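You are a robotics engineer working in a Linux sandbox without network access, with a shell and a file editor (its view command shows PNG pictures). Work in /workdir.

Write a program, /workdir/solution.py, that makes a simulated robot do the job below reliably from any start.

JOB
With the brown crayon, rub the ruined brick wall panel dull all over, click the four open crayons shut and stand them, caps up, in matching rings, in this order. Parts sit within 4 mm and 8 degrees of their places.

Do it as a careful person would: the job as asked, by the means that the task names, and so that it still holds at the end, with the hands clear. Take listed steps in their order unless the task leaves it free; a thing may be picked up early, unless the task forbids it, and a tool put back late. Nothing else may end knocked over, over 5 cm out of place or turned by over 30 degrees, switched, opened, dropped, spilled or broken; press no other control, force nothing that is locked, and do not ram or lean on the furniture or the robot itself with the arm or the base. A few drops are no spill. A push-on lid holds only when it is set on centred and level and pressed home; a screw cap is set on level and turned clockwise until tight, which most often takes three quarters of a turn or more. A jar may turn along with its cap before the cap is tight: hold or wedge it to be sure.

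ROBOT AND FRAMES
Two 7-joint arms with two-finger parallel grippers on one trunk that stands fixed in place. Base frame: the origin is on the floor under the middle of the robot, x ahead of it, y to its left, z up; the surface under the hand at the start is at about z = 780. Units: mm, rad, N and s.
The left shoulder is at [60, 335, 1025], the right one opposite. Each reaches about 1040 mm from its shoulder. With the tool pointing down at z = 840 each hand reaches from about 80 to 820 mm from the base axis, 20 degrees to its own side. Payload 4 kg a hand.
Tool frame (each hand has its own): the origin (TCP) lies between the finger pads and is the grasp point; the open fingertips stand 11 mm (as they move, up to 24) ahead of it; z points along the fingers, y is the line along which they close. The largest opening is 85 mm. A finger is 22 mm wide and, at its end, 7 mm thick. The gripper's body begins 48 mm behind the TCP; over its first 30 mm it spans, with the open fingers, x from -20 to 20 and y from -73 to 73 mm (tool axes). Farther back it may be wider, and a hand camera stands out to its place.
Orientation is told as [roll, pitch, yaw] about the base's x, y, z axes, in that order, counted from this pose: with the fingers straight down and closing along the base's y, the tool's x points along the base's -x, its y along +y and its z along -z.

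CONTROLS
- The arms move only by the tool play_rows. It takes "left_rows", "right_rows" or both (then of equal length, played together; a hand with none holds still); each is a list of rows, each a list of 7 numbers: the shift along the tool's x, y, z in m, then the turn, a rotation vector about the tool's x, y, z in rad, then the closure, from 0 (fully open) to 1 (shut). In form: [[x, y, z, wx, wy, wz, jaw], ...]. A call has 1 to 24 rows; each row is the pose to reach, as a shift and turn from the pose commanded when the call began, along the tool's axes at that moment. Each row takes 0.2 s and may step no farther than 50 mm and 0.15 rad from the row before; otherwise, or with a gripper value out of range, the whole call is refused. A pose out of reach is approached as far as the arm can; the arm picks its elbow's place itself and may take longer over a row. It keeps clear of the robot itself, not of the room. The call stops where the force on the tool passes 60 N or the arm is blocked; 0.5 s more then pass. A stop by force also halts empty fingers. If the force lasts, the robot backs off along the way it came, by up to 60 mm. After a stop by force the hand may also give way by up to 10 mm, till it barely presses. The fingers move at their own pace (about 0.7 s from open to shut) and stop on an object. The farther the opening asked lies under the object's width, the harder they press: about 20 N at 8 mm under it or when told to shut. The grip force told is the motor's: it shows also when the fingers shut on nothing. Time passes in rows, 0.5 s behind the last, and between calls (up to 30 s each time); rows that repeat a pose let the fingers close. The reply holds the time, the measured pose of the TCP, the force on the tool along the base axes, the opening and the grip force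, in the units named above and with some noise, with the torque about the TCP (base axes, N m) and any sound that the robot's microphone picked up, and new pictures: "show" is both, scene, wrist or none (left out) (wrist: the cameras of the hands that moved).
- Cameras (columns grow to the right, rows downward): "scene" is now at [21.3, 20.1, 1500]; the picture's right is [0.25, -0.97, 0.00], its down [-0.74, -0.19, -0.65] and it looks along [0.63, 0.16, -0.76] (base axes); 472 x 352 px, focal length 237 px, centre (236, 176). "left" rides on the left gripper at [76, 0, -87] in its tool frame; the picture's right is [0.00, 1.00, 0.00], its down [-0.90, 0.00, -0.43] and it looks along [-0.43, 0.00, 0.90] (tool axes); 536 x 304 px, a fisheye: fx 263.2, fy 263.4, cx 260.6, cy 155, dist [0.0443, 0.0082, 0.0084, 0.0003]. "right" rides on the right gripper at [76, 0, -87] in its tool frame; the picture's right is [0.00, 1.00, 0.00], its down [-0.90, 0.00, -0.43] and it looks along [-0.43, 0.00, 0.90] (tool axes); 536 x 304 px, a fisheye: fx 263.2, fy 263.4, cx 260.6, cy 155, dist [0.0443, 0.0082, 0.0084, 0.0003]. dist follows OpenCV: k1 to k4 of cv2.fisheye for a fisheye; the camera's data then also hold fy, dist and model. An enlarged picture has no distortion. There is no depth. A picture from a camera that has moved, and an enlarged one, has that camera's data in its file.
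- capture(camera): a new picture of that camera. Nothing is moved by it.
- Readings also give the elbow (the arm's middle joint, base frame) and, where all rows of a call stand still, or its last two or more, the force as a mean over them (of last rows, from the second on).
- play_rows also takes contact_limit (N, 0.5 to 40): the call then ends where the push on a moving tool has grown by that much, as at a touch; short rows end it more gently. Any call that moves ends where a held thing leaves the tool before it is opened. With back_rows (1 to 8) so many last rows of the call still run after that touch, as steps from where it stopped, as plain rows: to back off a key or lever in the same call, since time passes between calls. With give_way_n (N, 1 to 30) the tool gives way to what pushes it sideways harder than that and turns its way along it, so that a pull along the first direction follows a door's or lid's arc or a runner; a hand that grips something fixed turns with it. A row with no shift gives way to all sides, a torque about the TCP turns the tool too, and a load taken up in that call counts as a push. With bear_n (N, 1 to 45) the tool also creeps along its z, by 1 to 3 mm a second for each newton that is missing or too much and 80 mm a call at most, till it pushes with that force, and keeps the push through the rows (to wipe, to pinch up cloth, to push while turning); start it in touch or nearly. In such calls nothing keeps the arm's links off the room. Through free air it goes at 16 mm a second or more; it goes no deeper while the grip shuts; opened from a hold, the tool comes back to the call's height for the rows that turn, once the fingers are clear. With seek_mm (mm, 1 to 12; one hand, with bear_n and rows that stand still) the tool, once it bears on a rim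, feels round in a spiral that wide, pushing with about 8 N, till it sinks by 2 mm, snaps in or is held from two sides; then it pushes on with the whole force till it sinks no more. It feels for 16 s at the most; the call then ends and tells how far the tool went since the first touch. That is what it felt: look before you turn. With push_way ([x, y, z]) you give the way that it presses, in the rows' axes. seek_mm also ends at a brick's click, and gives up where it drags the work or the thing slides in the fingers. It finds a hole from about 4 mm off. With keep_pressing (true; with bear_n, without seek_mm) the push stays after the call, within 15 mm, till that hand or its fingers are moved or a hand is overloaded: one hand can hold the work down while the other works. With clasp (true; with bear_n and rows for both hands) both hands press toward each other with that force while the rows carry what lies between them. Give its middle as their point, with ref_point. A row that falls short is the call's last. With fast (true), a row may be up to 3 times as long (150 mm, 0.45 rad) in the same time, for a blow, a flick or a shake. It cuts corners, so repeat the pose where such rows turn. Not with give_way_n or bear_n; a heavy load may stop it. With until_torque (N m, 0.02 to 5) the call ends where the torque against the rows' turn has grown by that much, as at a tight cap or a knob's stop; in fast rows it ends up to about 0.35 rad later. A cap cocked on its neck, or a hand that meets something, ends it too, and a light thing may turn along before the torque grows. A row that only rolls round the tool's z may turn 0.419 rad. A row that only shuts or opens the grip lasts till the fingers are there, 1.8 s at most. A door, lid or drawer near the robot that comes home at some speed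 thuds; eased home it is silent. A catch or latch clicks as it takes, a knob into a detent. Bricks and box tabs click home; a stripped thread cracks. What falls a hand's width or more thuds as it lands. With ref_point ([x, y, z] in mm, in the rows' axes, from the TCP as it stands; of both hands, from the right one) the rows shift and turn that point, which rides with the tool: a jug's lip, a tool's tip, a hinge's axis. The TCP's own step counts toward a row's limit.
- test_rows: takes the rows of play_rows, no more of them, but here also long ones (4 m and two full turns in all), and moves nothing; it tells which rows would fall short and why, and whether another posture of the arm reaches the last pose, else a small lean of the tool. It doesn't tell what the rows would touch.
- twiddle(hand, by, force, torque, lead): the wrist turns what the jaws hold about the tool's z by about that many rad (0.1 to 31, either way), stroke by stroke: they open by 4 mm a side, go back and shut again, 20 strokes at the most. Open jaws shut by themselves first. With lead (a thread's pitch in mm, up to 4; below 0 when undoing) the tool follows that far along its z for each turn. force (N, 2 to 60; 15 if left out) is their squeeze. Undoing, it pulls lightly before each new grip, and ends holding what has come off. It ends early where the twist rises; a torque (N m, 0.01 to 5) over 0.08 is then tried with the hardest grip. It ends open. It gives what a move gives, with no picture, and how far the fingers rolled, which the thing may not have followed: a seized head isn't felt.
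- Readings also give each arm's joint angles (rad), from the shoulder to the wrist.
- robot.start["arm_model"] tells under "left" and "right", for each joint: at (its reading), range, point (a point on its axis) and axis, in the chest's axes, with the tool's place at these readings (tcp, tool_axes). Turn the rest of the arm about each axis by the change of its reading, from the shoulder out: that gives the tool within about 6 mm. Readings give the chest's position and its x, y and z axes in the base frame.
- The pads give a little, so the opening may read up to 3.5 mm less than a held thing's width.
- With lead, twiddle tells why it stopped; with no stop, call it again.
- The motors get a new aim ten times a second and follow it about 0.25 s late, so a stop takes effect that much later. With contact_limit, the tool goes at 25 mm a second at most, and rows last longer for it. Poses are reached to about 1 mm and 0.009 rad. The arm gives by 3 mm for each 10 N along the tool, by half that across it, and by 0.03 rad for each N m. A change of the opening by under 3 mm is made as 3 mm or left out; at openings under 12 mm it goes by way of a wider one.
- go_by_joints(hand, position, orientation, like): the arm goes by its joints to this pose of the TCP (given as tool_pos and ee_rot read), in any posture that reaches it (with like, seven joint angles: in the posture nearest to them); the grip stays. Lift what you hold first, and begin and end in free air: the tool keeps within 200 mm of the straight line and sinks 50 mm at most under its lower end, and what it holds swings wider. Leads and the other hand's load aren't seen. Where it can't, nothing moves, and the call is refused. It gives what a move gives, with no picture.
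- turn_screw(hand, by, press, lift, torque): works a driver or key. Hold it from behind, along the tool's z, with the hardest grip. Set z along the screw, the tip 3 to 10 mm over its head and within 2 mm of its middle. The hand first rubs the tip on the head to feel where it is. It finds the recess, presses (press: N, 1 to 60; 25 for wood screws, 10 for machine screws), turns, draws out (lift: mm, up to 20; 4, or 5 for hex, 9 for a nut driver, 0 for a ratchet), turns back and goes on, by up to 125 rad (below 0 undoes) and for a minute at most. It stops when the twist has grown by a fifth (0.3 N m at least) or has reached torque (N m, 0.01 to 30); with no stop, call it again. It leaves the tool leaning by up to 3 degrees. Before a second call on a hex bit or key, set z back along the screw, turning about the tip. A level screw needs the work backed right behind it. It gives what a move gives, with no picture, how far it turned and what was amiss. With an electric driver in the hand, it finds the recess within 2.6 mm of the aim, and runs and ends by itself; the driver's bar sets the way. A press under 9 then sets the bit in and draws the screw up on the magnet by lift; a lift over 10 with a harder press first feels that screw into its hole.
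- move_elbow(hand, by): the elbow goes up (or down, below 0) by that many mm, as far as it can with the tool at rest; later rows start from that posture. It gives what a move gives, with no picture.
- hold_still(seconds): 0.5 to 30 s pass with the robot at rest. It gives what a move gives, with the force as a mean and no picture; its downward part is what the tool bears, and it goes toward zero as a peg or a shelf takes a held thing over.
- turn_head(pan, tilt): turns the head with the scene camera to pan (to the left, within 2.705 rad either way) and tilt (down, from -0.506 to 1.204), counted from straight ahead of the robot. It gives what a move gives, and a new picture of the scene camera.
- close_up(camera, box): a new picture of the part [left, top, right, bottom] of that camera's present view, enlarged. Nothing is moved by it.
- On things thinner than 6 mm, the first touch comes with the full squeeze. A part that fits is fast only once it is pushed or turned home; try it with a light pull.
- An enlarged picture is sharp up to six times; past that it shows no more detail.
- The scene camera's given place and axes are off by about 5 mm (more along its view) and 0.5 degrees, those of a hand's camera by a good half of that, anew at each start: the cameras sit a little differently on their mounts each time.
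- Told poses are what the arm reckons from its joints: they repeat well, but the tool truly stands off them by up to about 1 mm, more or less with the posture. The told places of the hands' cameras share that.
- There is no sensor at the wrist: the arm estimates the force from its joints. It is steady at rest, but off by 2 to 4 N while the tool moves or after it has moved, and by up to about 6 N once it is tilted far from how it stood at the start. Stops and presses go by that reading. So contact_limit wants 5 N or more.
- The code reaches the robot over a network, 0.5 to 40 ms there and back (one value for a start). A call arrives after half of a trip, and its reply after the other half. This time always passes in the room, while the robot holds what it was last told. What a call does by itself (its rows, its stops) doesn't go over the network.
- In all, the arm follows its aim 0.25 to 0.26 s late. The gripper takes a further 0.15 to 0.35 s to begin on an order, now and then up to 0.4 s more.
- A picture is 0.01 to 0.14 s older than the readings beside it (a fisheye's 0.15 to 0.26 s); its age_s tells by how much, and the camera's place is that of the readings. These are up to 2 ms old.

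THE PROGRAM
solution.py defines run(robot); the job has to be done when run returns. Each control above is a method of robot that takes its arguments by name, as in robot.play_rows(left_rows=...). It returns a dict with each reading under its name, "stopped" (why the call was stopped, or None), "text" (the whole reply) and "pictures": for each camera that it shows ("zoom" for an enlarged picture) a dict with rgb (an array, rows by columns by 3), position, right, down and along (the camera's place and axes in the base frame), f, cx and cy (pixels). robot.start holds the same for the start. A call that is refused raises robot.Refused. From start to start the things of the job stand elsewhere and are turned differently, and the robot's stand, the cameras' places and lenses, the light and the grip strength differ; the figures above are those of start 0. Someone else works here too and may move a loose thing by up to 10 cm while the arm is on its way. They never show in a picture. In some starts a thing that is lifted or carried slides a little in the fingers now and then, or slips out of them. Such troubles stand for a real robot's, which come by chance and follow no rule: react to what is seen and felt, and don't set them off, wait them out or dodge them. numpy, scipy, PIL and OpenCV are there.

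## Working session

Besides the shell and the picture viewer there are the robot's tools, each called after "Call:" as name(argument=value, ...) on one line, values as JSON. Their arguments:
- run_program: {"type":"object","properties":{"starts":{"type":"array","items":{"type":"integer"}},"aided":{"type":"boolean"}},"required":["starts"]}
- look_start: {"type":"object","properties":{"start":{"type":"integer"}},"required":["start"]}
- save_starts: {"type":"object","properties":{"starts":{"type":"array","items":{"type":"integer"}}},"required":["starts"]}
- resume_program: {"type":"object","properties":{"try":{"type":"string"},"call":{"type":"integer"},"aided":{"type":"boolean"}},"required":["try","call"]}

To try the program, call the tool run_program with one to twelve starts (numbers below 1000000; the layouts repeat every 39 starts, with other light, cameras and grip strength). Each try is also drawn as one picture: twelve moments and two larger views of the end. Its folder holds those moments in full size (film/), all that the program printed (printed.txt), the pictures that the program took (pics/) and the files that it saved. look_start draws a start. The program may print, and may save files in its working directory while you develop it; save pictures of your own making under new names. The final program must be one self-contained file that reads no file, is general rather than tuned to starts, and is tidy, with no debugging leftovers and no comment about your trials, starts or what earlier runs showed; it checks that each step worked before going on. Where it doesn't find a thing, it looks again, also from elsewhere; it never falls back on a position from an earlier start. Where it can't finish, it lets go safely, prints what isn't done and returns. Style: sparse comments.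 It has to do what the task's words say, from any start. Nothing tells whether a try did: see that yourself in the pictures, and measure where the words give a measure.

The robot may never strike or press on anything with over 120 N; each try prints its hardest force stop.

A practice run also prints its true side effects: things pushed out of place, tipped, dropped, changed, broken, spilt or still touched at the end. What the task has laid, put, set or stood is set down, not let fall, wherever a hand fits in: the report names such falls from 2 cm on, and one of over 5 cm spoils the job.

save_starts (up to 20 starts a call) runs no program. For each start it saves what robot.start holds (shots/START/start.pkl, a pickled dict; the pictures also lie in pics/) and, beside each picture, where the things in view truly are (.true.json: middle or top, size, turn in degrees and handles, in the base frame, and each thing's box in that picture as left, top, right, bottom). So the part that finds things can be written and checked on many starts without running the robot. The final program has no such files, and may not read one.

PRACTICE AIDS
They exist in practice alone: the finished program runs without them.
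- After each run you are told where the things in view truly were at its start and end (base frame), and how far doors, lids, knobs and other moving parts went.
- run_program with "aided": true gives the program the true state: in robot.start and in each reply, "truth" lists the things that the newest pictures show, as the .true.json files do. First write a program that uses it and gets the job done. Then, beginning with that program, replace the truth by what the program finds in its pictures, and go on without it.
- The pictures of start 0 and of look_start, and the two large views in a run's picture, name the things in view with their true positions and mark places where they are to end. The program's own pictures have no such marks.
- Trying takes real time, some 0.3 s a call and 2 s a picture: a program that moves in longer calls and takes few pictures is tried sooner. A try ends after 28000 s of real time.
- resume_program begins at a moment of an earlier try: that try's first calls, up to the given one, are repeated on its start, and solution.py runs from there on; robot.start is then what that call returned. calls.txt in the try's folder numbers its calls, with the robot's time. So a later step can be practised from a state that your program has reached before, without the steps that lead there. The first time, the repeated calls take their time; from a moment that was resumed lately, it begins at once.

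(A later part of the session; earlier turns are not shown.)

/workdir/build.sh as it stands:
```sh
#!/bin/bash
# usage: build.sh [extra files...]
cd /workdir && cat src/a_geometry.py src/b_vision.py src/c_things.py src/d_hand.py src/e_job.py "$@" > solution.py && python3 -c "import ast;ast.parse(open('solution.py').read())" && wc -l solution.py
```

Call:
resume_program(try="039_start35102", call=178, aided=true)

```text
start 35102: the program ran to its end; ended at 1551 s after 650 calls; force stops 0; side effects: none; picture: runs/048_start35102/film.png
truly, at the start (base frame, mm): brown crayon middle [579.0, -204.0, 794.0], turned -128.0 degrees; ruined brick wall panel middle [713.0, -145.0, 790.0], turned -104.0 degrees; crayon stand middle [710.0, 95.0, 810.0], turned -90.0 degrees; red crayon middle [605.0, 65.0, 794.0], turned 0.0 degrees; green crayon middle [550.0, 65.0, 794.0], turned 0.0 degrees; yellow crayon middle [825.0, -270.0, 794.0], turned 0.0 degrees; red crayon cap middle [680.0, -10.0, 794.0], turned 90.0 degrees; brown crayon cap middle [680.0, -290.0, 806.0], turned -90.0 degrees; green crayon cap middle [565.0, -60.0, 794.0], turned 90.0 degrees; yellow crayon cap middle [750.0, -260.0, 794.0], turned 90.0 degrees; brown crayon twist knob middle [547.0, -244.0, 794.0], turned to 1260.0 degrees (shut 0.0, open 1260.0); brown crayon stick middle [613.0, -162.0, 794.0], slid to 28.0 (shut 0.0, open 28.0); wet paste panel middle [570.0, -425.0, 782.0], turned -96.0 degrees; glass craft mat middle [695.0, -100.0, 783.0], turned -90.0 degrees; green crayon stick middle [550.0, 26.0, 794.0], slid to 14.0 (shut 0.0, open 28.0); green crayon twist knob middle [550.0, 117.0, 794.0], turned to 630.0 degrees (shut 0.0, open 1260.0)
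truly, at the end (base frame, mm): brown crayon middle [659.0, 61.0, 856.0], turned 6.0 degrees; ruined brick wall panel middle [713.0, -146.0, 790.0], turned -104.0 degrees; crayon stand middle [682.0, 86.0, 810.0], turned -87.0 degrees; red crayon middle [656.0, 110.0, 856.0], turned 62.0 degrees; green crayon middle [705.0, 113.0, 856.0], turned 90.0 degrees; yellow crayon middle [709.0, 63.0, 856.0], turned 66.0 degrees; red crayon cap middle [656.0, 110.0, 911.0], turned -107.0 degrees; brown crayon cap middle [659.0, 61.0, 911.0], turned 51.0 degrees; green crayon cap middle [705.0, 113.0, 911.0], turned -108.0 degrees; yellow crayon cap middle [709.0, 63.0, 911.0], turned -108.0 degrees; blank grey board middle [565.0, 380.0, 781.0], turned -93.0 degrees; wet paste panel middle [570.0, -425.0, 782.0], turned -96.0 degrees; glazed brick panel middle [575.0, 230.0, 782.0], turned -85.0 degrees; paste spreader middle [575.0, 500.0, 784.0], turned -12.0 degrees; blank grey board middle [655.0, 385.0, 781.0], turned -86.0 degrees; backing board middle [670.0, 245.0, 781.0], turned -94.0 degrees
truly, parts that move: brown crayon twist knob turns from 0 (shut) to 1260 (open) degrees: 1260 at the start, 1208.6 to 1260 on the way, 1208.6 at the end; brown crayon stick slides from 0 (shut) to 28 (open) mm: 28 at the start, 26.9 to 28 on the way, 26.9 at the end; green crayon stick slides from 0 (shut) to 28 (open) mm: 14 at the start, 14 to 14 on the way, 14 at the end; green crayon twist knob turns from 0 (shut) to 1260 (open) degrees: 630 at the start, 630 to 630 on the way, 630 at the end; red crayon twist knob turns from 0 (shut) to 1260 (open) degrees: 630 at the start, 630 to 630 on the way, 630 at the end; black crayon twist knob turns from 0 (shut) to 1260 (open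) degrees: 630 at the start, 630 to 630 on the way, 630 at the end; white crayon twist knob turns from 0 (shut) to 1260 (open) degrees: 630 at the start, 630 to 630 on the way, 630 at the end; red crayon stick slides from 0 (shut) to 28 (open) mm: 14 at the start, 14 to 14 on the way, 14 at the end
Trouble: the fingers did not get round the red crayon.
Trouble: forced.
Trouble: forced.
Done.
```

```bash
cd /workdir; uptime; d=runs/048_start35102; ls $d | head -30 | tr '\n' ' '; grep -n "spot\|down \|Trouble\|== \|note stand\|tight\|END\|took" $d/dev.txt | cut -c1-170 | head -120
```

```text
 14:47:23 up 17:26,  0 users,  load average: 0.00, 0.01, 0.00
calls.txt ck_133.pkl ck_227.pkl ck_322.pkl ck_389.pkl ck_483.pkl ck_518.pkl ck_557.pkl ck_603.pkl ck_70.pkl dev.txt film film.png log.pkl pics printed.txt solution.py 3:[17 512s] spot stand 0.99 [681.4  84.2 834. ]
4:[17 512s] note stand  [681.4  84.2 834. ]  err [ 0.4 -1.8]
15:[70 668s] == cap brown
18:[80 684s] down right True [-0.3 -0.4 -0.7]
20:[84 690s] took right brown cap roll 0.0 gap 14.8 35.0 [ 5.4  0.  19.4] [ 6.4 -0.   7.7] q [0.5 0.9 0.2 1.3 0.7 1.  1.2]
23:[93 707s] down left True [-0.3 -0.   0. ]
25:[98 713s] took left brown crayon roll 0.0 gap 14.4 35.0 [-8.4 -0.  17.9] [10.  -0.  -0.1] q [ 0.6  0.6 -0.3  1.9  0.2  0.7  2.2]
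37:[121 744s] == lay left
40:[133 767s] == cap yellow
48:[147 789s] down right True [ 0.1 -0.3  0.3]
51:[154 798s] took right yellow crayon roll 0.17 gap 14.8 34.3 [-0.8 -0.  20.7] [-10.    0.   -0.1] q [ 0.   1.3 -0.3  0.4  0.3  1.4  1.4]
52:[154 798s] == lay right
57:[171 821s] down right True [-0.5 -0.2  0.5]
59:[176 828s] took right yellow cap roll 0.0 gap 14.4 34.8 [ 7.8  0.  17.7] [10. -0.  0.] q [ 0.2  1.2  0.4  0.6 -0.4  1.4 -1.6]
62:[186 848s] down left True [-0.8 -0.5 -0.3]
64:[192 856s] took left yellow crayon roll 0.0 gap 14.4 34.7 [-8.2  0.  17.7] [10. -0.  0.] q [ 0.7  0.6 -0.2  1.8  0.1  0.7  2.2]
76:[215 885s] == lay left
79:[227 907s] == cap green
84:[237 918s] down right True [ 0.  -0.4  0. ]
86:[242 925s] took right green cap roll 0.0 gap 14.4 34.5 [-0.3  0.  17.4] [-10.    0.   -0.1] q [ 0.4  0.8 -0.2  1.3  0.1  1.   1. ]
87:[242 925s] == lay right
92:[259 952s] down right True [ 0.2 -0.2 -0.3]
94:[264 959s] took right green cap roll 0.0 gap 14.4 35.2 [ 8.  -0.  17.1] [10. -0.  0.] q [ 0.2  0.6 -0.5  2.   0.4  0.7  2.2]
97:[274 978s] down left True [-0.1  0.2  0.2]
99:[279 984s] took left green crayon roll 0.0 gap 14.0 34.8 [-7.7 -0.  18.6] [10.  0.  0.] q [ 0.6  0.8  0.2  1.4 -0.1  1.   1.2]
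115:[310 1016s] == lay left
118:[322 1038s] == cap red
123:[334 1058s] down right True [-0.1 -0.2  0.2]
125:[339 1065s] took right red cap roll 0.0 gap 14.4 34.8 [ 0.3 -0.  17.2] [-10.   0.   0.] q [ 0.5  1.2  0.1  0.6 -0.1  1.4  1.1]
126:[339 1065s] == lay right
131:[356 1092s] down right True [-0.2  0.2 -0.3]
133:[361 1098s] took right red cap roll 0.0 gap 14.4 34.7 [ 8.  -0.  16.9] [10.  0.  0.] q [ 0.3  0.5 -0.3  2.   0.2  0.6  2.4]
136:[370 1116s] down left True [ 0.2  0.8 -0.9]
140:Trouble: the fingers did not get round the red crayon.
141:[377 1123s] == let_go 
142:[379 1125s] == lay right
145:[389 1142s] == cap red
146:[394 1153s] spot stand 0.99 [682.1  83.7 834. ]
147:[394 1153s] note stand  [682.1  83.7 834. ]  err [ 0.1 -2.3]
148:[394 1153s]   tight left red crayon None -21.0
149:[394 1153s]   tight left red crayon None -3.1
150:[395 1159s]   tight right red crayon None -3.1
151:[396 1159s]   tight left red crayon Grip(s=28.0, slant=0.0, ahead=1, roll=0.42) -3.1
154:[402 1171s] down left True [-0.9 -0.5 -0.5]
161:[413 1183s] took left red crayon roll 0.42 gap 13.6 35.1 [-28.3   0.   24.4] [10.  -0.  -0.1] q [0.8 0.7 0.3 1.6 0.  0.5 0.9]
162:[413 1183s] == lay left
167:[431 1212s] down right True [-0.4  0.4 -0.2]
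169:[436 1219s] took right red cap roll 0.0 gap 14.4 34.7 [ 8.2  0.  16.9] [10.  0.  0.] q [ 0.3  0.5 -0.3  2.   0.3  0.6  2.3]
172:[445 1236s] down left True [0.3 0.  0. ]
174:[450 1243s] took left red crayon roll 0.0 gap 14.4 34.4 [-8.3  0.  17.8] [10.  0.  0.] q [ 0.6  0.6 -0.3  1.8  0.3  0.7  2.1]
186:[471 1271s] == lay left
189:[483 1292s] == stand_up green
192:[492 1309s] down left True [-0.  -0.3 -0.1]
194:[497 1316s] took left green crayon roll 0.0 gap 14.4 35.2 [ 3.3  0.  29.5] [-7.1  0.  -7.1] q [-0.2  0.9 -0.3  1.7 -0.4  1.2  2.6]
203:[518 1343s] == stand_up yellow
206:[528 1365s] down left True [-0.3 -0.5 -0.6]
208:[533 1372s] took left yellow crayon roll 0.0 gap 14.4 35.1 [ 3.5  0.  29.5] [-7.1 -0.  -7.1] q [-0.5  0.9 -0.3  1.7 -0.1  1.3  2.6]
217:Trouble: forced.
218:[555 1400s] == let_go 
219:[557 1402s] == stand_up red
220:[563 1415s] spot stand 0.89 [682.9  85.1 834. ]
221:[563 1415s] note stand  [682.9  85.1 834. ]  err [ 0.9 -0.9]
224:[571 1429s] down left True [ 0.1  0.4 -0.8]
226:[576 1436s] took left red crayon roll 0.0 gap 14.4 34.7 [ 3.5  0.  29.6] [-7.1 -0.  -7.1] q [-0.5  0.8 -0.2  1.7 -0.2  1.3  2.8]
236:Trouble: forced.
237:[601 1476s] == let_go 
238:[603 1478s] == stand_up brown
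239:[606 1485s] spot stand 0.0 None
240:[610 1489s] spot stand 0.84 [682.7  85.  834. ]
241:[610 1489s] note stand  [682.7  85.  834. ]  err [ 0.7 -1. ]
244:[618 1504s] down left True [-0.2 -0.3  0. ]
246:[624 1511s] took left brown crayon roll 0.0 gap 14.4 35.0 [ 2.9 -0.  28.7] [-7.1  0.  -7.1] q [-0.4  0.9 -0.3  1.7 -0.3  1.2  2.6]
256:[648 1551s] END True {'green', 'red', 'brown', 'yellow'} {'green', 'red', 'brown', 'yellow'}
```

View /workdir/runs/048_start35102/film.png

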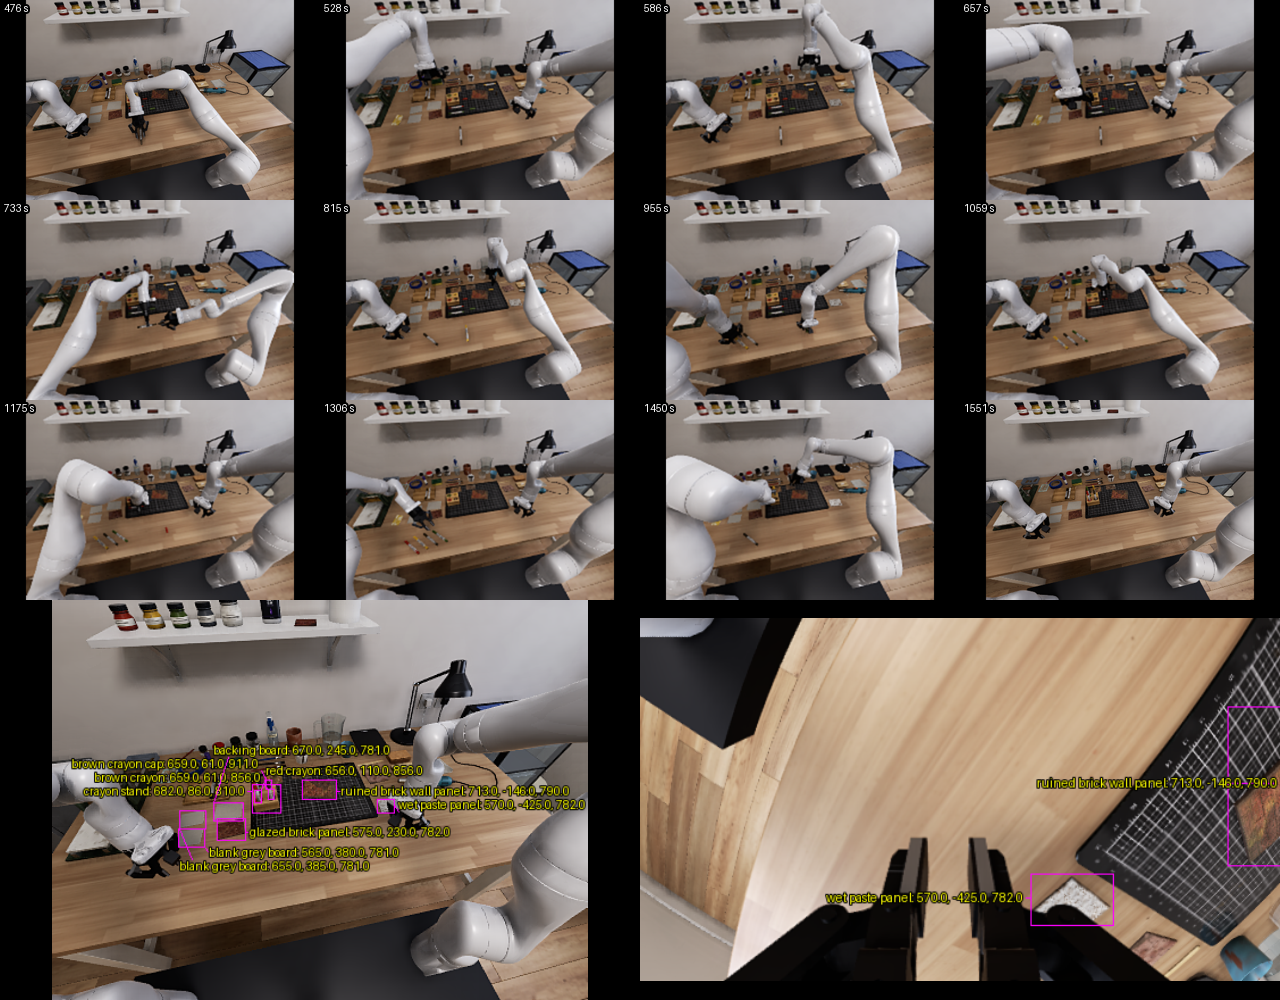

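```bash
cd /workdir; ./build.sh; cp solution.py bak/solution_1450.py; cp -r src bak/src_1450; diff bak/solution_1150.py solution.py; python3 -m pyflakes solution.py 2>&1 | head; awk 'length>120' solution.py | wc -l
```

```text
1618 solution.py
790a791,795
>     def come_down(self, p, R):
>         """Sink to p, gently from above the stand's height on. Tells whether the way was free."""
>         self.move(p + 32 * UP, R)
>         return not self.feel(p, R, 9.0)
> 
842c847
<         floor = np.full(len(hull), MAT + 26)
---
>         floor = np.full(len(hull), STAND_TOP + 8)
1201,1212c1206,1213
<         if rod.upright:
<             hand.move(p + back + 35 * UP, R)
<         hand.move(p + back, R)
<         hand.settle(p + back, R, 1.0)
<         if rod.upright:
<             hand.touch_down(p, R, 0)
<         else:
<             hand.touch_down(p, R, 9)
<             if grip.roll:
<                 hand.set_gap(20)
<                 hand.touch_down(p, R, 9)
<             hand.move(hand.pos + 1.0 * UP)
---
>         if hand.come_down(p + back, R):
>             hand.settle(p + back, R, 1.0)
>             hand.touch_down(p, R, 0 if rod.upright else 9)
>             if not rod.upright:
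>                 if grip.roll:
>                     hand.set_gap(20)
>                     hand.touch_down(p, R, 9)
>                 hand.move(hand.pos + 1.0 * UP)
1269a1271
>         self.search(['stand'])
1318,1319c1320,1321
<             hand.travel(p + 14 * UP, R)
<             if hand.touch_down(p, R, 10) and abs(hand.pos[2] - p[2]) < 4.5:
---
>             hand.travel(p + 46 * UP, R)
>             if hand.come_down(p + 14 * UP, R) and hand.touch_down(p, R, 10) and abs(hand.pos[2] - p[2]) < 4.5:
1590a1593,1594
>                 # The stand may have been moved into the hands' way.
>                 self.doubted.add('stand')
python3.13: No module named pyflakes
0
```

Call:
run_program(starts=[58512,66303,74115,81901,89708,97510,117005,156006,195021,234018,273002,312033])

```text
start 58512: the program ran to its end; ended at 1620 s after 814 calls; force stops 0; side effects: none; picture: runs/049_start58512/film.png
truly, at the start (base frame, mm): brown crayon middle [529.0, -204.0, 794.0], turned -128.0 degrees; ruined brick wall panel middle [663.0, -145.0, 790.0], turned -104.0 degrees; crayon stand middle [660.0, 95.0, 810.0], turned -90.0 degrees; red crayon middle [555.0, 65.0, 794.0], turned 0.0 degrees; green crayon middle [500.0, 65.0, 794.0], turned 0.0 degrees; yellow crayon middle [775.0, -270.0, 794.0], turned 0.0 degrees; red crayon cap middle [630.0, -10.0, 794.0], turned 90.0 degrees; brown crayon cap middle [630.0, -290.0, 806.0], turned -90.0 degrees; green crayon cap middle [515.0, -60.0, 794.0], turned 90.0 degrees; yellow crayon cap middle [700.0, -260.0, 794.0], turned 90.0 degrees; red crayon stick middle [555.0, 26.0, 794.0], slid to 14.0 (shut 0.0, open 28.0); green crayon stick middle [500.0, 26.0, 794.0], slid to 14.0 (shut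 0.0, open 28.0); red crayon twist knob middle [555.0, 117.0, 794.0], turned to 630.0 degrees (shut 0.0, open 1260.0); green crayon twist knob middle [500.0, 117.0, 794.0], turned to 630.0 degrees (shut 0.0, open 1260.0); brown crayon twist knob middle [497.0, -244.0, 794.0], turned to 1260.0 degrees (shut 0.0, open 1260.0); glass craft mat middle [645.0, -100.0, 783.0], turned -90.0 degrees
truly, at the end (base frame, mm): brown crayon middle [636.0, 72.0, 856.0], turned 7.0 degrees; ruined brick wall panel middle [663.0, -146.0, 790.0], turned -104.0 degrees; crayon stand middle [661.0, 97.0, 810.0], turned -91.0 degrees; red crayon middle [636.0, 122.0, 856.0], turned 96.0 degrees; green crayon middle [687.0, 121.0, 856.0], turned 93.0 degrees; yellow crayon middle [686.0, 71.0, 856.0], turned 93.0 degrees; red crayon cap middle [636.0, 122.0, 911.0], turned -105.0 degrees; brown crayon cap middle [635.0, 72.0, 911.0], turned 50.0 degrees; green crayon cap middle [687.0, 121.0, 911.0], turned -106.0 degrees; yellow crayon cap middle [686.0, 71.0, 911.0], turned -108.0 degrees; wet paste panel middle [520.0, -425.0, 782.0], turned -96.0 degrees; blank grey board middle [515.0, 380.0, 781.0], turned -93.0 degrees; glazed brick panel middle [525.0, 230.0, 782.0], turned -85.0 degrees; paste spreader middle [525.0, 500.0, 784.0], turned -12.0 degrees; blank grey board middle [605.0, 385.0, 781.0], turned -86.0 degrees; red crayon stick middle [636.0, 122.0, 895.0], slid to 14.0 (shut 0.0, open 28.0)
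truly, parts that move: red crayon stick slides from 0 (shut) to 28 (open) mm: 14 at the start, 14 to 14 on the way, 14 at the end; green crayon stick slides from 0 (shut) to 28 (open) mm: 14 at the start, 14 to 14 on the way, 14 at the end; red crayon twist knob turns from 0 (shut) to 1260 (open) degrees: 630 at the start, 630 to 630 on the way, 630 at the end; green crayon twist knob turns from 0 (shut) to 1260 (open) degrees: 630 at the start, 630 to 630 on the way, 630 at the end; brown crayon twist knob turns from 0 (shut) to 1260 (open) degrees: 1260 at the start, 1248.7 to 1260 on the way, 1248.7 at the end; brown crayon stick slides from 0 (shut) to 28 (open) mm: 28 at the start, 27.7 to 28 on the way, 27.7 at the end; white crayon twist knob turns from 0 (shut) to 1260 (open) degrees: 630 at the start, 630 to 630 on the way, 630 at the end; black crayon twist knob turns from 0 (shut) to 1260 (open) degrees: 630 at the start, 630 to 630 on the way, 630 at the end
Done.

start 66303: the program ran to its end; ended at 1619 s after 818 calls; force stops 0; side effects: none; picture: runs/049_start66303/film.png
truly, at the start (base frame, mm): brown crayon middle [529.0, -154.0, 794.0], turned -128.0 degrees; ruined brick wall panel middle [663.0, -95.0, 790.0], turned -104.0 degrees; crayon stand middle [660.0, 145.0, 810.0], turned -90.0 degrees; red crayon middle [555.0, 115.0, 794.0], turned 0.0 degrees; green crayon middle [500.0, 115.0, 794.0], turned 0.0 degrees; yellow crayon middle [775.0, -220.0, 794.0], turned 0.0 degrees; red crayon cap middle [630.0, 40.0, 794.0], turned 90.0 degrees; brown crayon cap middle [630.0, -240.0, 806.0], turned -90.0 degrees; green crayon cap middle [515.0, -10.0, 794.0], turned 90.0 degrees; yellow crayon cap middle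 [700.0, -210.0, 794.0], turned 90.0 degrees; brown crayon twist knob middle [497.0, -194.0, 794.0], turned to 1260.0 degrees (shut 0.0, open 1260.0); brown crayon stick middle [563.0, -112.0, 794.0], slid to 28.0 (shut 0.0, open 28.0); wet paste panel middle [520.0, -375.0, 782.0], turned -96.0 degrees; green crayon twist knob middle [500.0, 167.0, 794.0], turned to 630.0 degrees (shut 0.0, open 1260.0); green crayon stick middle [500.0, 76.0, 794.0], slid to 14.0 (shut 0.0, open 28.0); red crayon twist knob middle [555.0, 167.0, 794.0], turned to 630.0 degrees (shut 0.0, open 1260.0)
truly, at the end (base frame, mm): brown crayon middle [635.0, 122.0, 856.0], turned 7.0 degrees; ruined brick wall panel middle [664.0, -95.0, 790.0], turned -104.0 degrees; crayon stand middle [661.0, 146.0, 810.0], turned -91.0 degrees; red crayon middle [636.0, 171.0, 856.0], turned 94.0 degrees; green crayon middle [686.0, 170.0, 856.0], turned 92.0 degrees; yellow crayon middle [684.0, 121.0, 856.0], turned 92.0 degrees; red crayon cap middle [636.0, 171.0, 911.0], turned -106.0 degrees; brown crayon cap middle [635.0, 122.0, 911.0], turned 51.0 degrees; green crayon cap middle [686.0, 170.0, 911.0], turned -108.0 degrees; yellow crayon cap middle [684.0, 121.0, 911.0], turned -109.0 degrees; wet paste panel middle [520.0, -375.0, 782.0], turned -96.0 degrees; glazed brick panel middle [525.0, 280.0, 782.0], turned -85.0 degrees; blank grey board middle [515.0, 430.0, 781.0], turned -93.0 degrees; red crayon stick middle [636.0, 171.0, 895.0], slid to 14.0 (shut 0.0, open 28.0); heat tool middle [599.0, -574.0, 807.0], turned -102.0 degrees; brown crayon stick middle [635.0, 122.0, 909.0], slid to 27.6 (shut 0.0, open 28.0)
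truly, parts that move: brown crayon twist knob turns from 0 (shut) to 1260 (open) degrees: 1260 at the start, 1243.9 to 1260 on the way, 1243.9 at the end; brown crayon stick slides from 0 (shut) to 28 (open) mm: 28 at the start, 27.6 to 28 on the way, 27.6 at the end; green crayon twist knob turns from 0 (shut) to 1260 (open) degrees: 630 at the start, 630 to 630 on the way, 630 at the end; green crayon stick slides from 0 (shut) to 28 (open) mm: 14 at the start, 14 to 14 on the way, 14 at the end; red crayon twist knob turns from 0 (shut) to 1260 (open) degrees: 630 at the start, 630 to 630 on the way, 630 at the end; heat tool switch slides from 0 (shut) to 14 (open) mm: 0 at the start, 0 to 0 on the way, 0 at the end; red crayon stick slides from 0 (shut) to 28 (open) mm: 14 at the start, 14 to 14 on the way, 14 at the end; white crayon twist knob turns from 0 (shut) to 1260 (open) degrees: 630 at the start, 630 to 630 on the way, 630 at the end
Done.

start 74115: the program ran to its end; ended at 1569 s after 800 calls; force stops 0; side effects: none; picture: runs/049_start74115/film.png
truly, at the start (base frame, mm): brown crayon middle [529.0, -104.0, 794.0], turned -128.0 degrees; ruined brick wall panel middle [664.0, -45.0, 790.0], turned -104.0 degrees; crayon stand middle [660.0, 195.0, 810.0], turned -90.0 degrees; red crayon middle [555.0, 165.0, 794.0], turned 0.0 degrees; green crayon middle [500.0, 165.0, 794.0], turned 0.0 degrees; yellow crayon middle [775.0, -170.0, 794.0], turned 0.0 degrees; red crayon cap middle [630.0, 90.0, 794.0], turned 90.0 degrees; brown crayon cap middle [630.0, -190.0, 806.0], turned -90.0 degrees; green crayon cap middle [515.0, 40.0, 794.0], turned 90.0 degrees; yellow crayon cap middle [700.0, -160.0, 794.0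], turned 90.0 degrees; green crayon stick middle [500.0, 126.0, 794.0], slid to 14.0 (shut 0.0, open 28.0); red crayon stick middle [555.0, 126.0, 794.0], slid to 14.0 (shut 0.0, open 28.0); green crayon twist knob middle [500.0, 217.0, 794.0], turned to 630.0 degrees (shut 0.0, open 1260.0); wet paste panel middle [520.0, -325.0, 782.0], turned -96.0 degrees; red crayon twist knob middle [555.0, 217.0, 794.0], turned to 630.0 degrees (shut 0.0, open 1260.0); brown crayon twist knob middle [497.0, -144.0, 794.0], turned to 1260.0 degrees (shut 0.0, open 1260.0)
truly, at the end (base frame, mm): brown crayon middle [635.0, 170.0, 856.0], turned 13.0 degrees; ruined brick wall panel middle [665.0, -46.0, 790.0], turned -104.0 degrees; crayon stand middle [661.0, 195.0, 810.0], turned -90.0 degrees; red crayon middle [635.0, 220.0, 856.0], turned 94.0 degrees; green crayon middle [685.0, 221.0, 856.0], turned 93.0 degrees; yellow crayon middle [685.0, 171.0, 856.0], turned 70.0 degrees; red crayon cap middle [635.0, 220.0, 911.0], turned -106.0 degrees; brown crayon cap middle [635.0, 170.0, 911.0], turned 49.0 degrees; green crayon cap middle [685.0, 221.0, 911.0], turned -107.0 degrees; yellow crayon cap middle [685.0, 171.0, 911.0], turned -107.0 degrees; wet paste panel middle [520.0, -325.0, 782.0], turned -96.0 degrees; heat tool middle [599.0, -524.0, 807.0], turned -102.0 degrees; red crayon stick middle [635.0, 220.0, 895.0], slid to 14.0 (shut 0.0, open 28.0); glazed brick panel middle [525.0, 330.0, 782.0], turned -85.0 degrees; brown crayon stick middle [635.0, 170.0, 908.0], slid to 27.5 (shut 0.0, open 28.0); blank grey board middle [515.0, 480.0, 781.0], turned -93.0 degrees
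truly, parts that move: green crayon stick slides from 0 (shut) to 28 (open) mm: 14 at the start, 14 to 14 on the way, 14 at the end; red crayon stick slides from 0 (shut) to 28 (open) mm: 14 at the start, 14 to 14 on the way, 14 at the end; green crayon twist knob turns from 0 (shut) to 1260 (open) degrees: 630 at the start, 630 to 630 on the way, 630 at the end; red crayon twist knob turns from 0 (shut) to 1260 (open) degrees: 630 at the start, 630 to 630.1 on the way, 630.1 at the end; brown crayon twist knob turns from 0 (shut) to 1260 (open) degrees: 1260 at the start, 1238.2 to 1260 on the way, 1238.2 at the end; brown crayon stick slides from 0 (shut) to 28 (open) mm: 28 at the start, 27.5 to 28 on the way, 27.5 at the end; yellow crayon twist knob turns from 0 (shut) to 1260 (open) degrees: 630 at the start, 630 to 630 on the way, 630 at the end; yellow crayon stick slides from 0 (shut) to 28 (open) mm: 14 at the start, 14 to 14 on the way, 14 at the end
Done.

start 81901: the program ran to its end; ended at 1588 s after 819 calls; force stops 0; side effects: none; picture: runs/049_start81901/film.png
truly, at the start (base frame, mm): brown crayon middle [530.0, -54.0, 794.0], turned -128.0 degrees; ruined brick wall panel middle [664.0, 5.0, 790.0], turned -104.0 degrees; crayon stand middle [660.0, 245.0, 810.0], turned -90.0 degrees; red crayon middle [555.0, 215.0, 794.0], turned 0.0 degrees; green crayon middle [500.0, 215.0, 794.0], turned 0.0 degrees; yellow crayon middle [775.0, -120.0, 794.0], turned 0.0 degrees; red crayon cap middle [630.0, 140.0, 794.0], turned 90.0 degrees; brown crayon cap middle [630.0, -140.0, 806.0], turned -90.0 degrees; green crayon cap middle [515.0, 90.0, 794.0], turned 90.0 degrees; yellow crayon cap middle [700.0, -110.0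, 794.0], turned 90.0 degrees; wet paste panel middle [520.0, -275.0, 782.0], turned -96.0 degrees; green crayon stick middle [500.0, 176.0, 794.0], slid to 14.0 (shut 0.0, open 28.0); green crayon twist knob middle [500.0, 267.0, 794.0], turned to 630.0 degrees (shut 0.0, open 1260.0); brown crayon twist knob middle [497.0, -94.0, 794.0], turned to 1260.0 degrees (shut 0.0, open 1260.0); red crayon stick middle [555.0, 176.0, 794.0], slid to 14.0 (shut 0.0, open 28.0); red crayon twist knob middle [555.0, 267.0, 794.0], turned to 630.0 degrees (shut 0.0, open 1260.0)
truly, at the end (base frame, mm): brown crayon middle [636.0, 220.0, 856.0], turned 6.0 degrees; ruined brick wall panel middle [603.0, 15.0, 790.0], turned -104.0 degrees; crayon stand middle [660.0, 245.0, 810.0], turned -90.0 degrees; red crayon middle [635.0, 270.0, 856.0], turned 93.0 degrees; green crayon middle [685.0, 269.0, 856.0], turned 94.0 degrees; yellow crayon middle [685.0, 219.0, 856.0], turned 75.0 degrees; red crayon cap middle [635.0, 270.0, 911.0], turned -106.0 degrees; brown crayon cap middle [636.0, 220.0, 911.0], turned 37.0 degrees; green crayon cap middle [685.0, 269.0, 911.0], turned -107.0 degrees; yellow crayon cap middle [685.0, 219.0, 911.0], turned -85.0 degrees; wet paste panel middle [520.0, -275.0, 782.0], turned -96.0 degrees; heat tool switch middle [595.0, -491.0, 840.0], slid to 0.0 (shut 0.0, open 14.0); heat tool middle [599.0, -474.0, 807.0], turned -102.0 degrees; red crayon stick middle [635.0, 270.0, 895.0], slid to 14.0 (shut 0.0, open 28.0); brown crayon stick middle [636.0, 220.0, 909.0], slid to 27.8 (shut 0.0, open 28.0); glazed brick panel middle [525.0, 380.0, 782.0], turned -85.0 degrees
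truly, parts that move: green crayon stick slides from 0 (shut) to 28 (open) mm: 14 at the start, 14 to 14 on the way, 14 at the end; green crayon twist knob turns from 0 (shut) to 1260 (open) degrees: 630 at the start, 630 to 630 on the way, 630 at the end; brown crayon twist knob turns from 0 (shut) to 1260 (open) degrees: 1260 at the start, 1249 to 1260 on the way, 1249 at the end; red crayon stick slides from 0 (shut) to 28 (open) mm: 14 at the start, 14 to 14 on the way, 14 at the end; red crayon twist knob turns from 0 (shut) to 1260 (open) degrees: 630 at the start, 630 to 630 on the way, 630 at the end; heat tool switch slides from 0 (shut) to 14 (open) mm: 0 at the start, 0 to 0 on the way, 0 at the end; brown crayon stick slides from 0 (shut) to 28 (open) mm: 28 at the start, 27.7 to 28 on the way, 27.8 at the end; yellow crayon twist knob turns from 0 (shut) to 1260 (open) degrees: 630 at the start, 630 to 630 on the way, 630 at the end
Done.

start 89708: the program ran to its end; ended at 1595 s after 808 calls; force stops 0; side effects: none; picture: runs/049_start89708/film.png
truly, at the start (base frame, mm): brown crayon middle [530.0, -4.0, 794.0], turned -128.0 degrees; ruined brick wall panel middle [664.0, 55.0, 790.0], turned -104.0 degrees; crayon stand middle [660.0, 295.0, 810.0], turned -90.0 degrees; red crayon middle [555.0, 265.0, 794.0], turned 0.0 degrees; green crayon middle [500.0, 265.0, 794.0], turned 0.0 degrees; yellow crayon middle [775.0, -70.0, 794.0], turned 0.0 degrees; red crayon cap middle [630.0, 190.0, 794.0], turned 90.0 degrees; brown crayon cap middle [630.0, -90.0, 806.0], turned -90.0 degrees; green crayon cap middle [515.0, 140.0, 794.0], turned 90.0 degrees; yellow crayon cap middle [700.0, -60.0, 794.0], turned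 90.0 degrees; brown crayon twist knob middle [497.0, -44.0, 794.0], turned to 1260.0 degrees (shut 0.0, open 1260.0); green crayon twist knob middle [500.0, 317.0, 794.0], turned to 630.0 degrees (shut 0.0, open 1260.0); green crayon stick middle [500.0, 226.0, 794.0], slid to 14.0 (shut 0.0, open 28.0); red crayon twist knob middle [555.0, 317.0, 794.0], turned to 630.0 degrees (shut 0.0, open 1260.0); wet paste panel middle [520.0, -225.0, 782.0], turned -96.0 degrees; red crayon stick middle [555.0, 226.0, 794.0], slid to 14.0 (shut 0.0, open 28.0)
truly, at the end (base frame, mm): brown crayon middle [635.0, 272.0, 856.0], turned 4.0 degrees; ruined brick wall panel middle [664.0, 55.0, 790.0], turned -104.0 degrees; crayon stand middle [660.0, 296.0, 810.0], turned -91.0 degrees; red crayon middle [635.0, 321.0, 856.0], turned 95.0 degrees; green crayon middle [685.0, 320.0, 856.0], turned 92.0 degrees; yellow crayon middle [684.0, 270.0, 856.0], turned 65.0 degrees; red crayon cap middle [635.0, 321.0, 911.0], turned -106.0 degrees; brown crayon cap middle [636.0, 272.0, 911.0], turned 30.0 degrees; green crayon cap middle [685.0, 320.0, 911.0], turned -108.0 degrees; yellow crayon cap middle [684.0, 270.0, 911.0], turned -115.0 degrees; wet paste panel middle [520.0, -225.0, 782.0], turned -96.0 degrees; heat tool switch middle [596.0, -441.0, 840.0], slid to 0.0 (shut 0.0, open 14.0); heat tool middle [599.0, -424.0, 807.0], turned -102.0 degrees; brown crayon stick middle [636.0, 272.0, 909.0], slid to 27.5 (shut 0.0, open 28.0); red crayon stick middle [635.0, 321.0, 895.0], slid to 14.0 (shut 0.0, open 28.0); glazed brick panel middle [525.0, 430.0, 782.0], turned -85.0 degrees
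truly, parts that move: brown crayon twist knob turns from 0 (shut) to 1260 (open) degrees: 1260 at the start, 1238.5 to 1260 on the way, 1238.5 at the end; green crayon twist knob turns from 0 (shut) to 1260 (open) degrees: 630 at the start, 630 to 630 on the way, 630 at the end; green crayon stick slides from 0 (shut) to 28 (open) mm: 14 at the start, 14 to 14 on the way, 14 at the end; red crayon twist knob turns from 0 (shut) to 1260 (open) degrees: 630 at the start, 630 to 630 on the way, 630 at the end; red crayon stick slides from 0 (shut) to 28 (open) mm: 14 at the start, 14 to 14 on the way, 14 at the end; brown crayon stick slides from 0 (shut) to 28 (open) mm: 28 at the start, 27.5 to 28 on the way, 27.5 at the end; heat tool switch slides from 0 (shut) to 14 (open) mm: 0 at the start, 0 to 0 on the way, 0 at the end; yellow crayon twist knob turns from 0 (shut) to 1260 (open) degrees: 630 at the start, 630 to 630 on the way, 630 at the end
Done.

start 97510: the program ran to its end; ended at 1617 s after 824 calls; force stops 0; side effects: none; picture: runs/049_start97510/film.png
truly, at the start (base frame, mm): brown crayon middle [579.0, -204.0, 794.0], turned -128.0 degrees; ruined brick wall panel middle [713.0, -145.0, 790.0], turned -104.0 degrees; crayon stand middle [710.0, 95.0, 810.0], turned -90.0 degrees; red crayon middle [605.0, 65.0, 794.0], turned 0.0 degrees; green crayon middle [550.0, 65.0, 794.0], turned 0.0 degrees; yellow crayon middle [825.0, -270.0, 794.0], turned 0.0 degrees; red crayon cap middle [680.0, -10.0, 794.0], turned 90.0 degrees; brown crayon cap middle [680.0, -290.0, 806.0], turned -90.0 degrees; green crayon cap middle [565.0, -60.0, 794.0], turned 90.0 degrees; yellow crayon cap middle [750.0, -260.0, 794.0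], turned 90.0 degrees; green crayon twist knob middle [550.0, 117.0, 794.0], turned to 630.0 degrees (shut 0.0, open 1260.0); green crayon stick middle [550.0, 26.0, 794.0], slid to 14.0 (shut 0.0, open 28.0); red crayon twist knob middle [605.0, 117.0, 794.0], turned to 630.0 degrees (shut 0.0, open 1260.0); red crayon stick middle [605.0, 26.0, 794.0], slid to 14.0 (shut 0.0, open 28.0); glazed brick panel middle [575.0, 230.0, 782.0], turned -85.0 degrees; brown crayon twist knob middle [547.0, -244.0, 794.0], turned to 1260.0 degrees (shut 0.0, open 1260.0)
truly, at the end (base frame, mm): brown crayon middle [684.0, 71.0, 856.0], turned 8.0 degrees; ruined brick wall panel middle [714.0, -146.0, 790.0], turned -104.0 degrees; crayon stand middle [710.0, 95.0, 810.0], turned -91.0 degrees; red crayon middle [685.0, 121.0, 856.0], turned 96.0 degrees; green crayon middle [735.0, 120.0, 856.0], turned 95.0 degrees; yellow crayon middle [735.0, 69.0, 856.0], turned 99.0 degrees; red crayon cap middle [685.0, 121.0, 911.0], turned -106.0 degrees; brown crayon cap middle [684.0, 71.0, 911.0], turned 47.0 degrees; green crayon cap middle [735.0, 120.0, 911.0], turned -107.0 degrees; yellow crayon cap middle [734.0, 69.0, 911.0], turned -89.0 degrees; blank grey board middle [565.0, 380.0, 781.0], turned -93.0 degrees; wet paste panel middle [570.0, -425.0, 782.0], turned -96.0 degrees; glazed brick panel middle [575.0, 230.0, 782.0], turned -85.0 degrees; blank grey board middle [655.0, 385.0, 781.0], turned -86.0 degrees; backing board middle [670.0, 245.0, 781.0], turned -94.0 degrees; red crayon stick middle [685.0, 121.0, 895.0], slid to 14.0 (shut 0.0, open 28.0)
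truly, parts that move: green crayon twist knob turns from 0 (shut) to 1260 (open) degrees: 630 at the start, 630 to 630 on the way, 630 at the end; green crayon stick slides from 0 (shut) to 28 (open) mm: 14 at the start, 14 to 14 on the way, 14 at the end; red crayon twist knob turns from 0 (shut) to 1260 (open) degrees: 630 at the start, 630 to 630 on the way, 630 at the end; red crayon stick slides from 0 (shut) to 28 (open) mm: 14 at the start, 14 to 14 on the way, 14 at the end; brown crayon twist knob turns from 0 (shut) to 1260 (open) degrees: 1260 at the start, 1254.9 to 1260 on the way, 1254.9 at the end; brown crayon stick slides from 0 (shut) to 28 (open) mm: 28 at the start, 27.9 to 28 on the way, 27.9 at the end; white crayon twist knob turns from 0 (shut) to 1260 (open) degrees: 630 at the start, 630 to 630 on the way, 630 at the end; yellow crayon twist knob turns from 0 (shut) to 1260 (open) degrees: 630 at the start, 630 to 630 on the way, 630 at the end
Done.

start 117005: the program ran to its end; ended at 1577 s after 808 calls; force stops 0; side effects: none; picture: runs/049_start117005/film.png
truly, at the start (base frame, mm): brown crayon middle [579.0, -154.0, 794.0], turned -128.0 degrees; ruined brick wall panel middle [713.0, -95.0, 790.0], turned -104.0 degrees; crayon stand middle [710.0, 145.0, 810.0], turned -90.0 degrees; red crayon middle [605.0, 115.0, 794.0], turned 0.0 degrees; green crayon middle [550.0, 115.0, 794.0], turned 0.0 degrees; yellow crayon middle [825.0, -220.0, 794.0], turned 0.0 degrees; red crayon cap middle [680.0, 40.0, 794.0], turned 90.0 degrees; brown crayon cap middle [680.0, -240.0, 806.0], turned -90.0 degrees; green crayon cap middle [565.0, -10.0, 794.0], turned 90.0 degrees; yellow crayon cap middle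 [750.0, -210.0, 794.0], turned 90.0 degrees; green crayon stick middle [550.0, 76.0, 794.0], slid to 14.0 (shut 0.0, open 28.0); green crayon twist knob middle [550.0, 167.0, 794.0], turned to 630.0 degrees (shut 0.0, open 1260.0); red crayon stick middle [605.0, 76.0, 794.0], slid to 14.0 (shut 0.0, open 28.0); red crayon twist knob middle [605.0, 167.0, 794.0], turned to 630.0 degrees (shut 0.0, open 1260.0); glazed brick panel middle [575.0, 280.0, 782.0], turned -85.0 degrees; brown crayon twist knob middle [547.0, -194.0, 794.0], turned to 1260.0 degrees (shut 0.0, open 1260.0)
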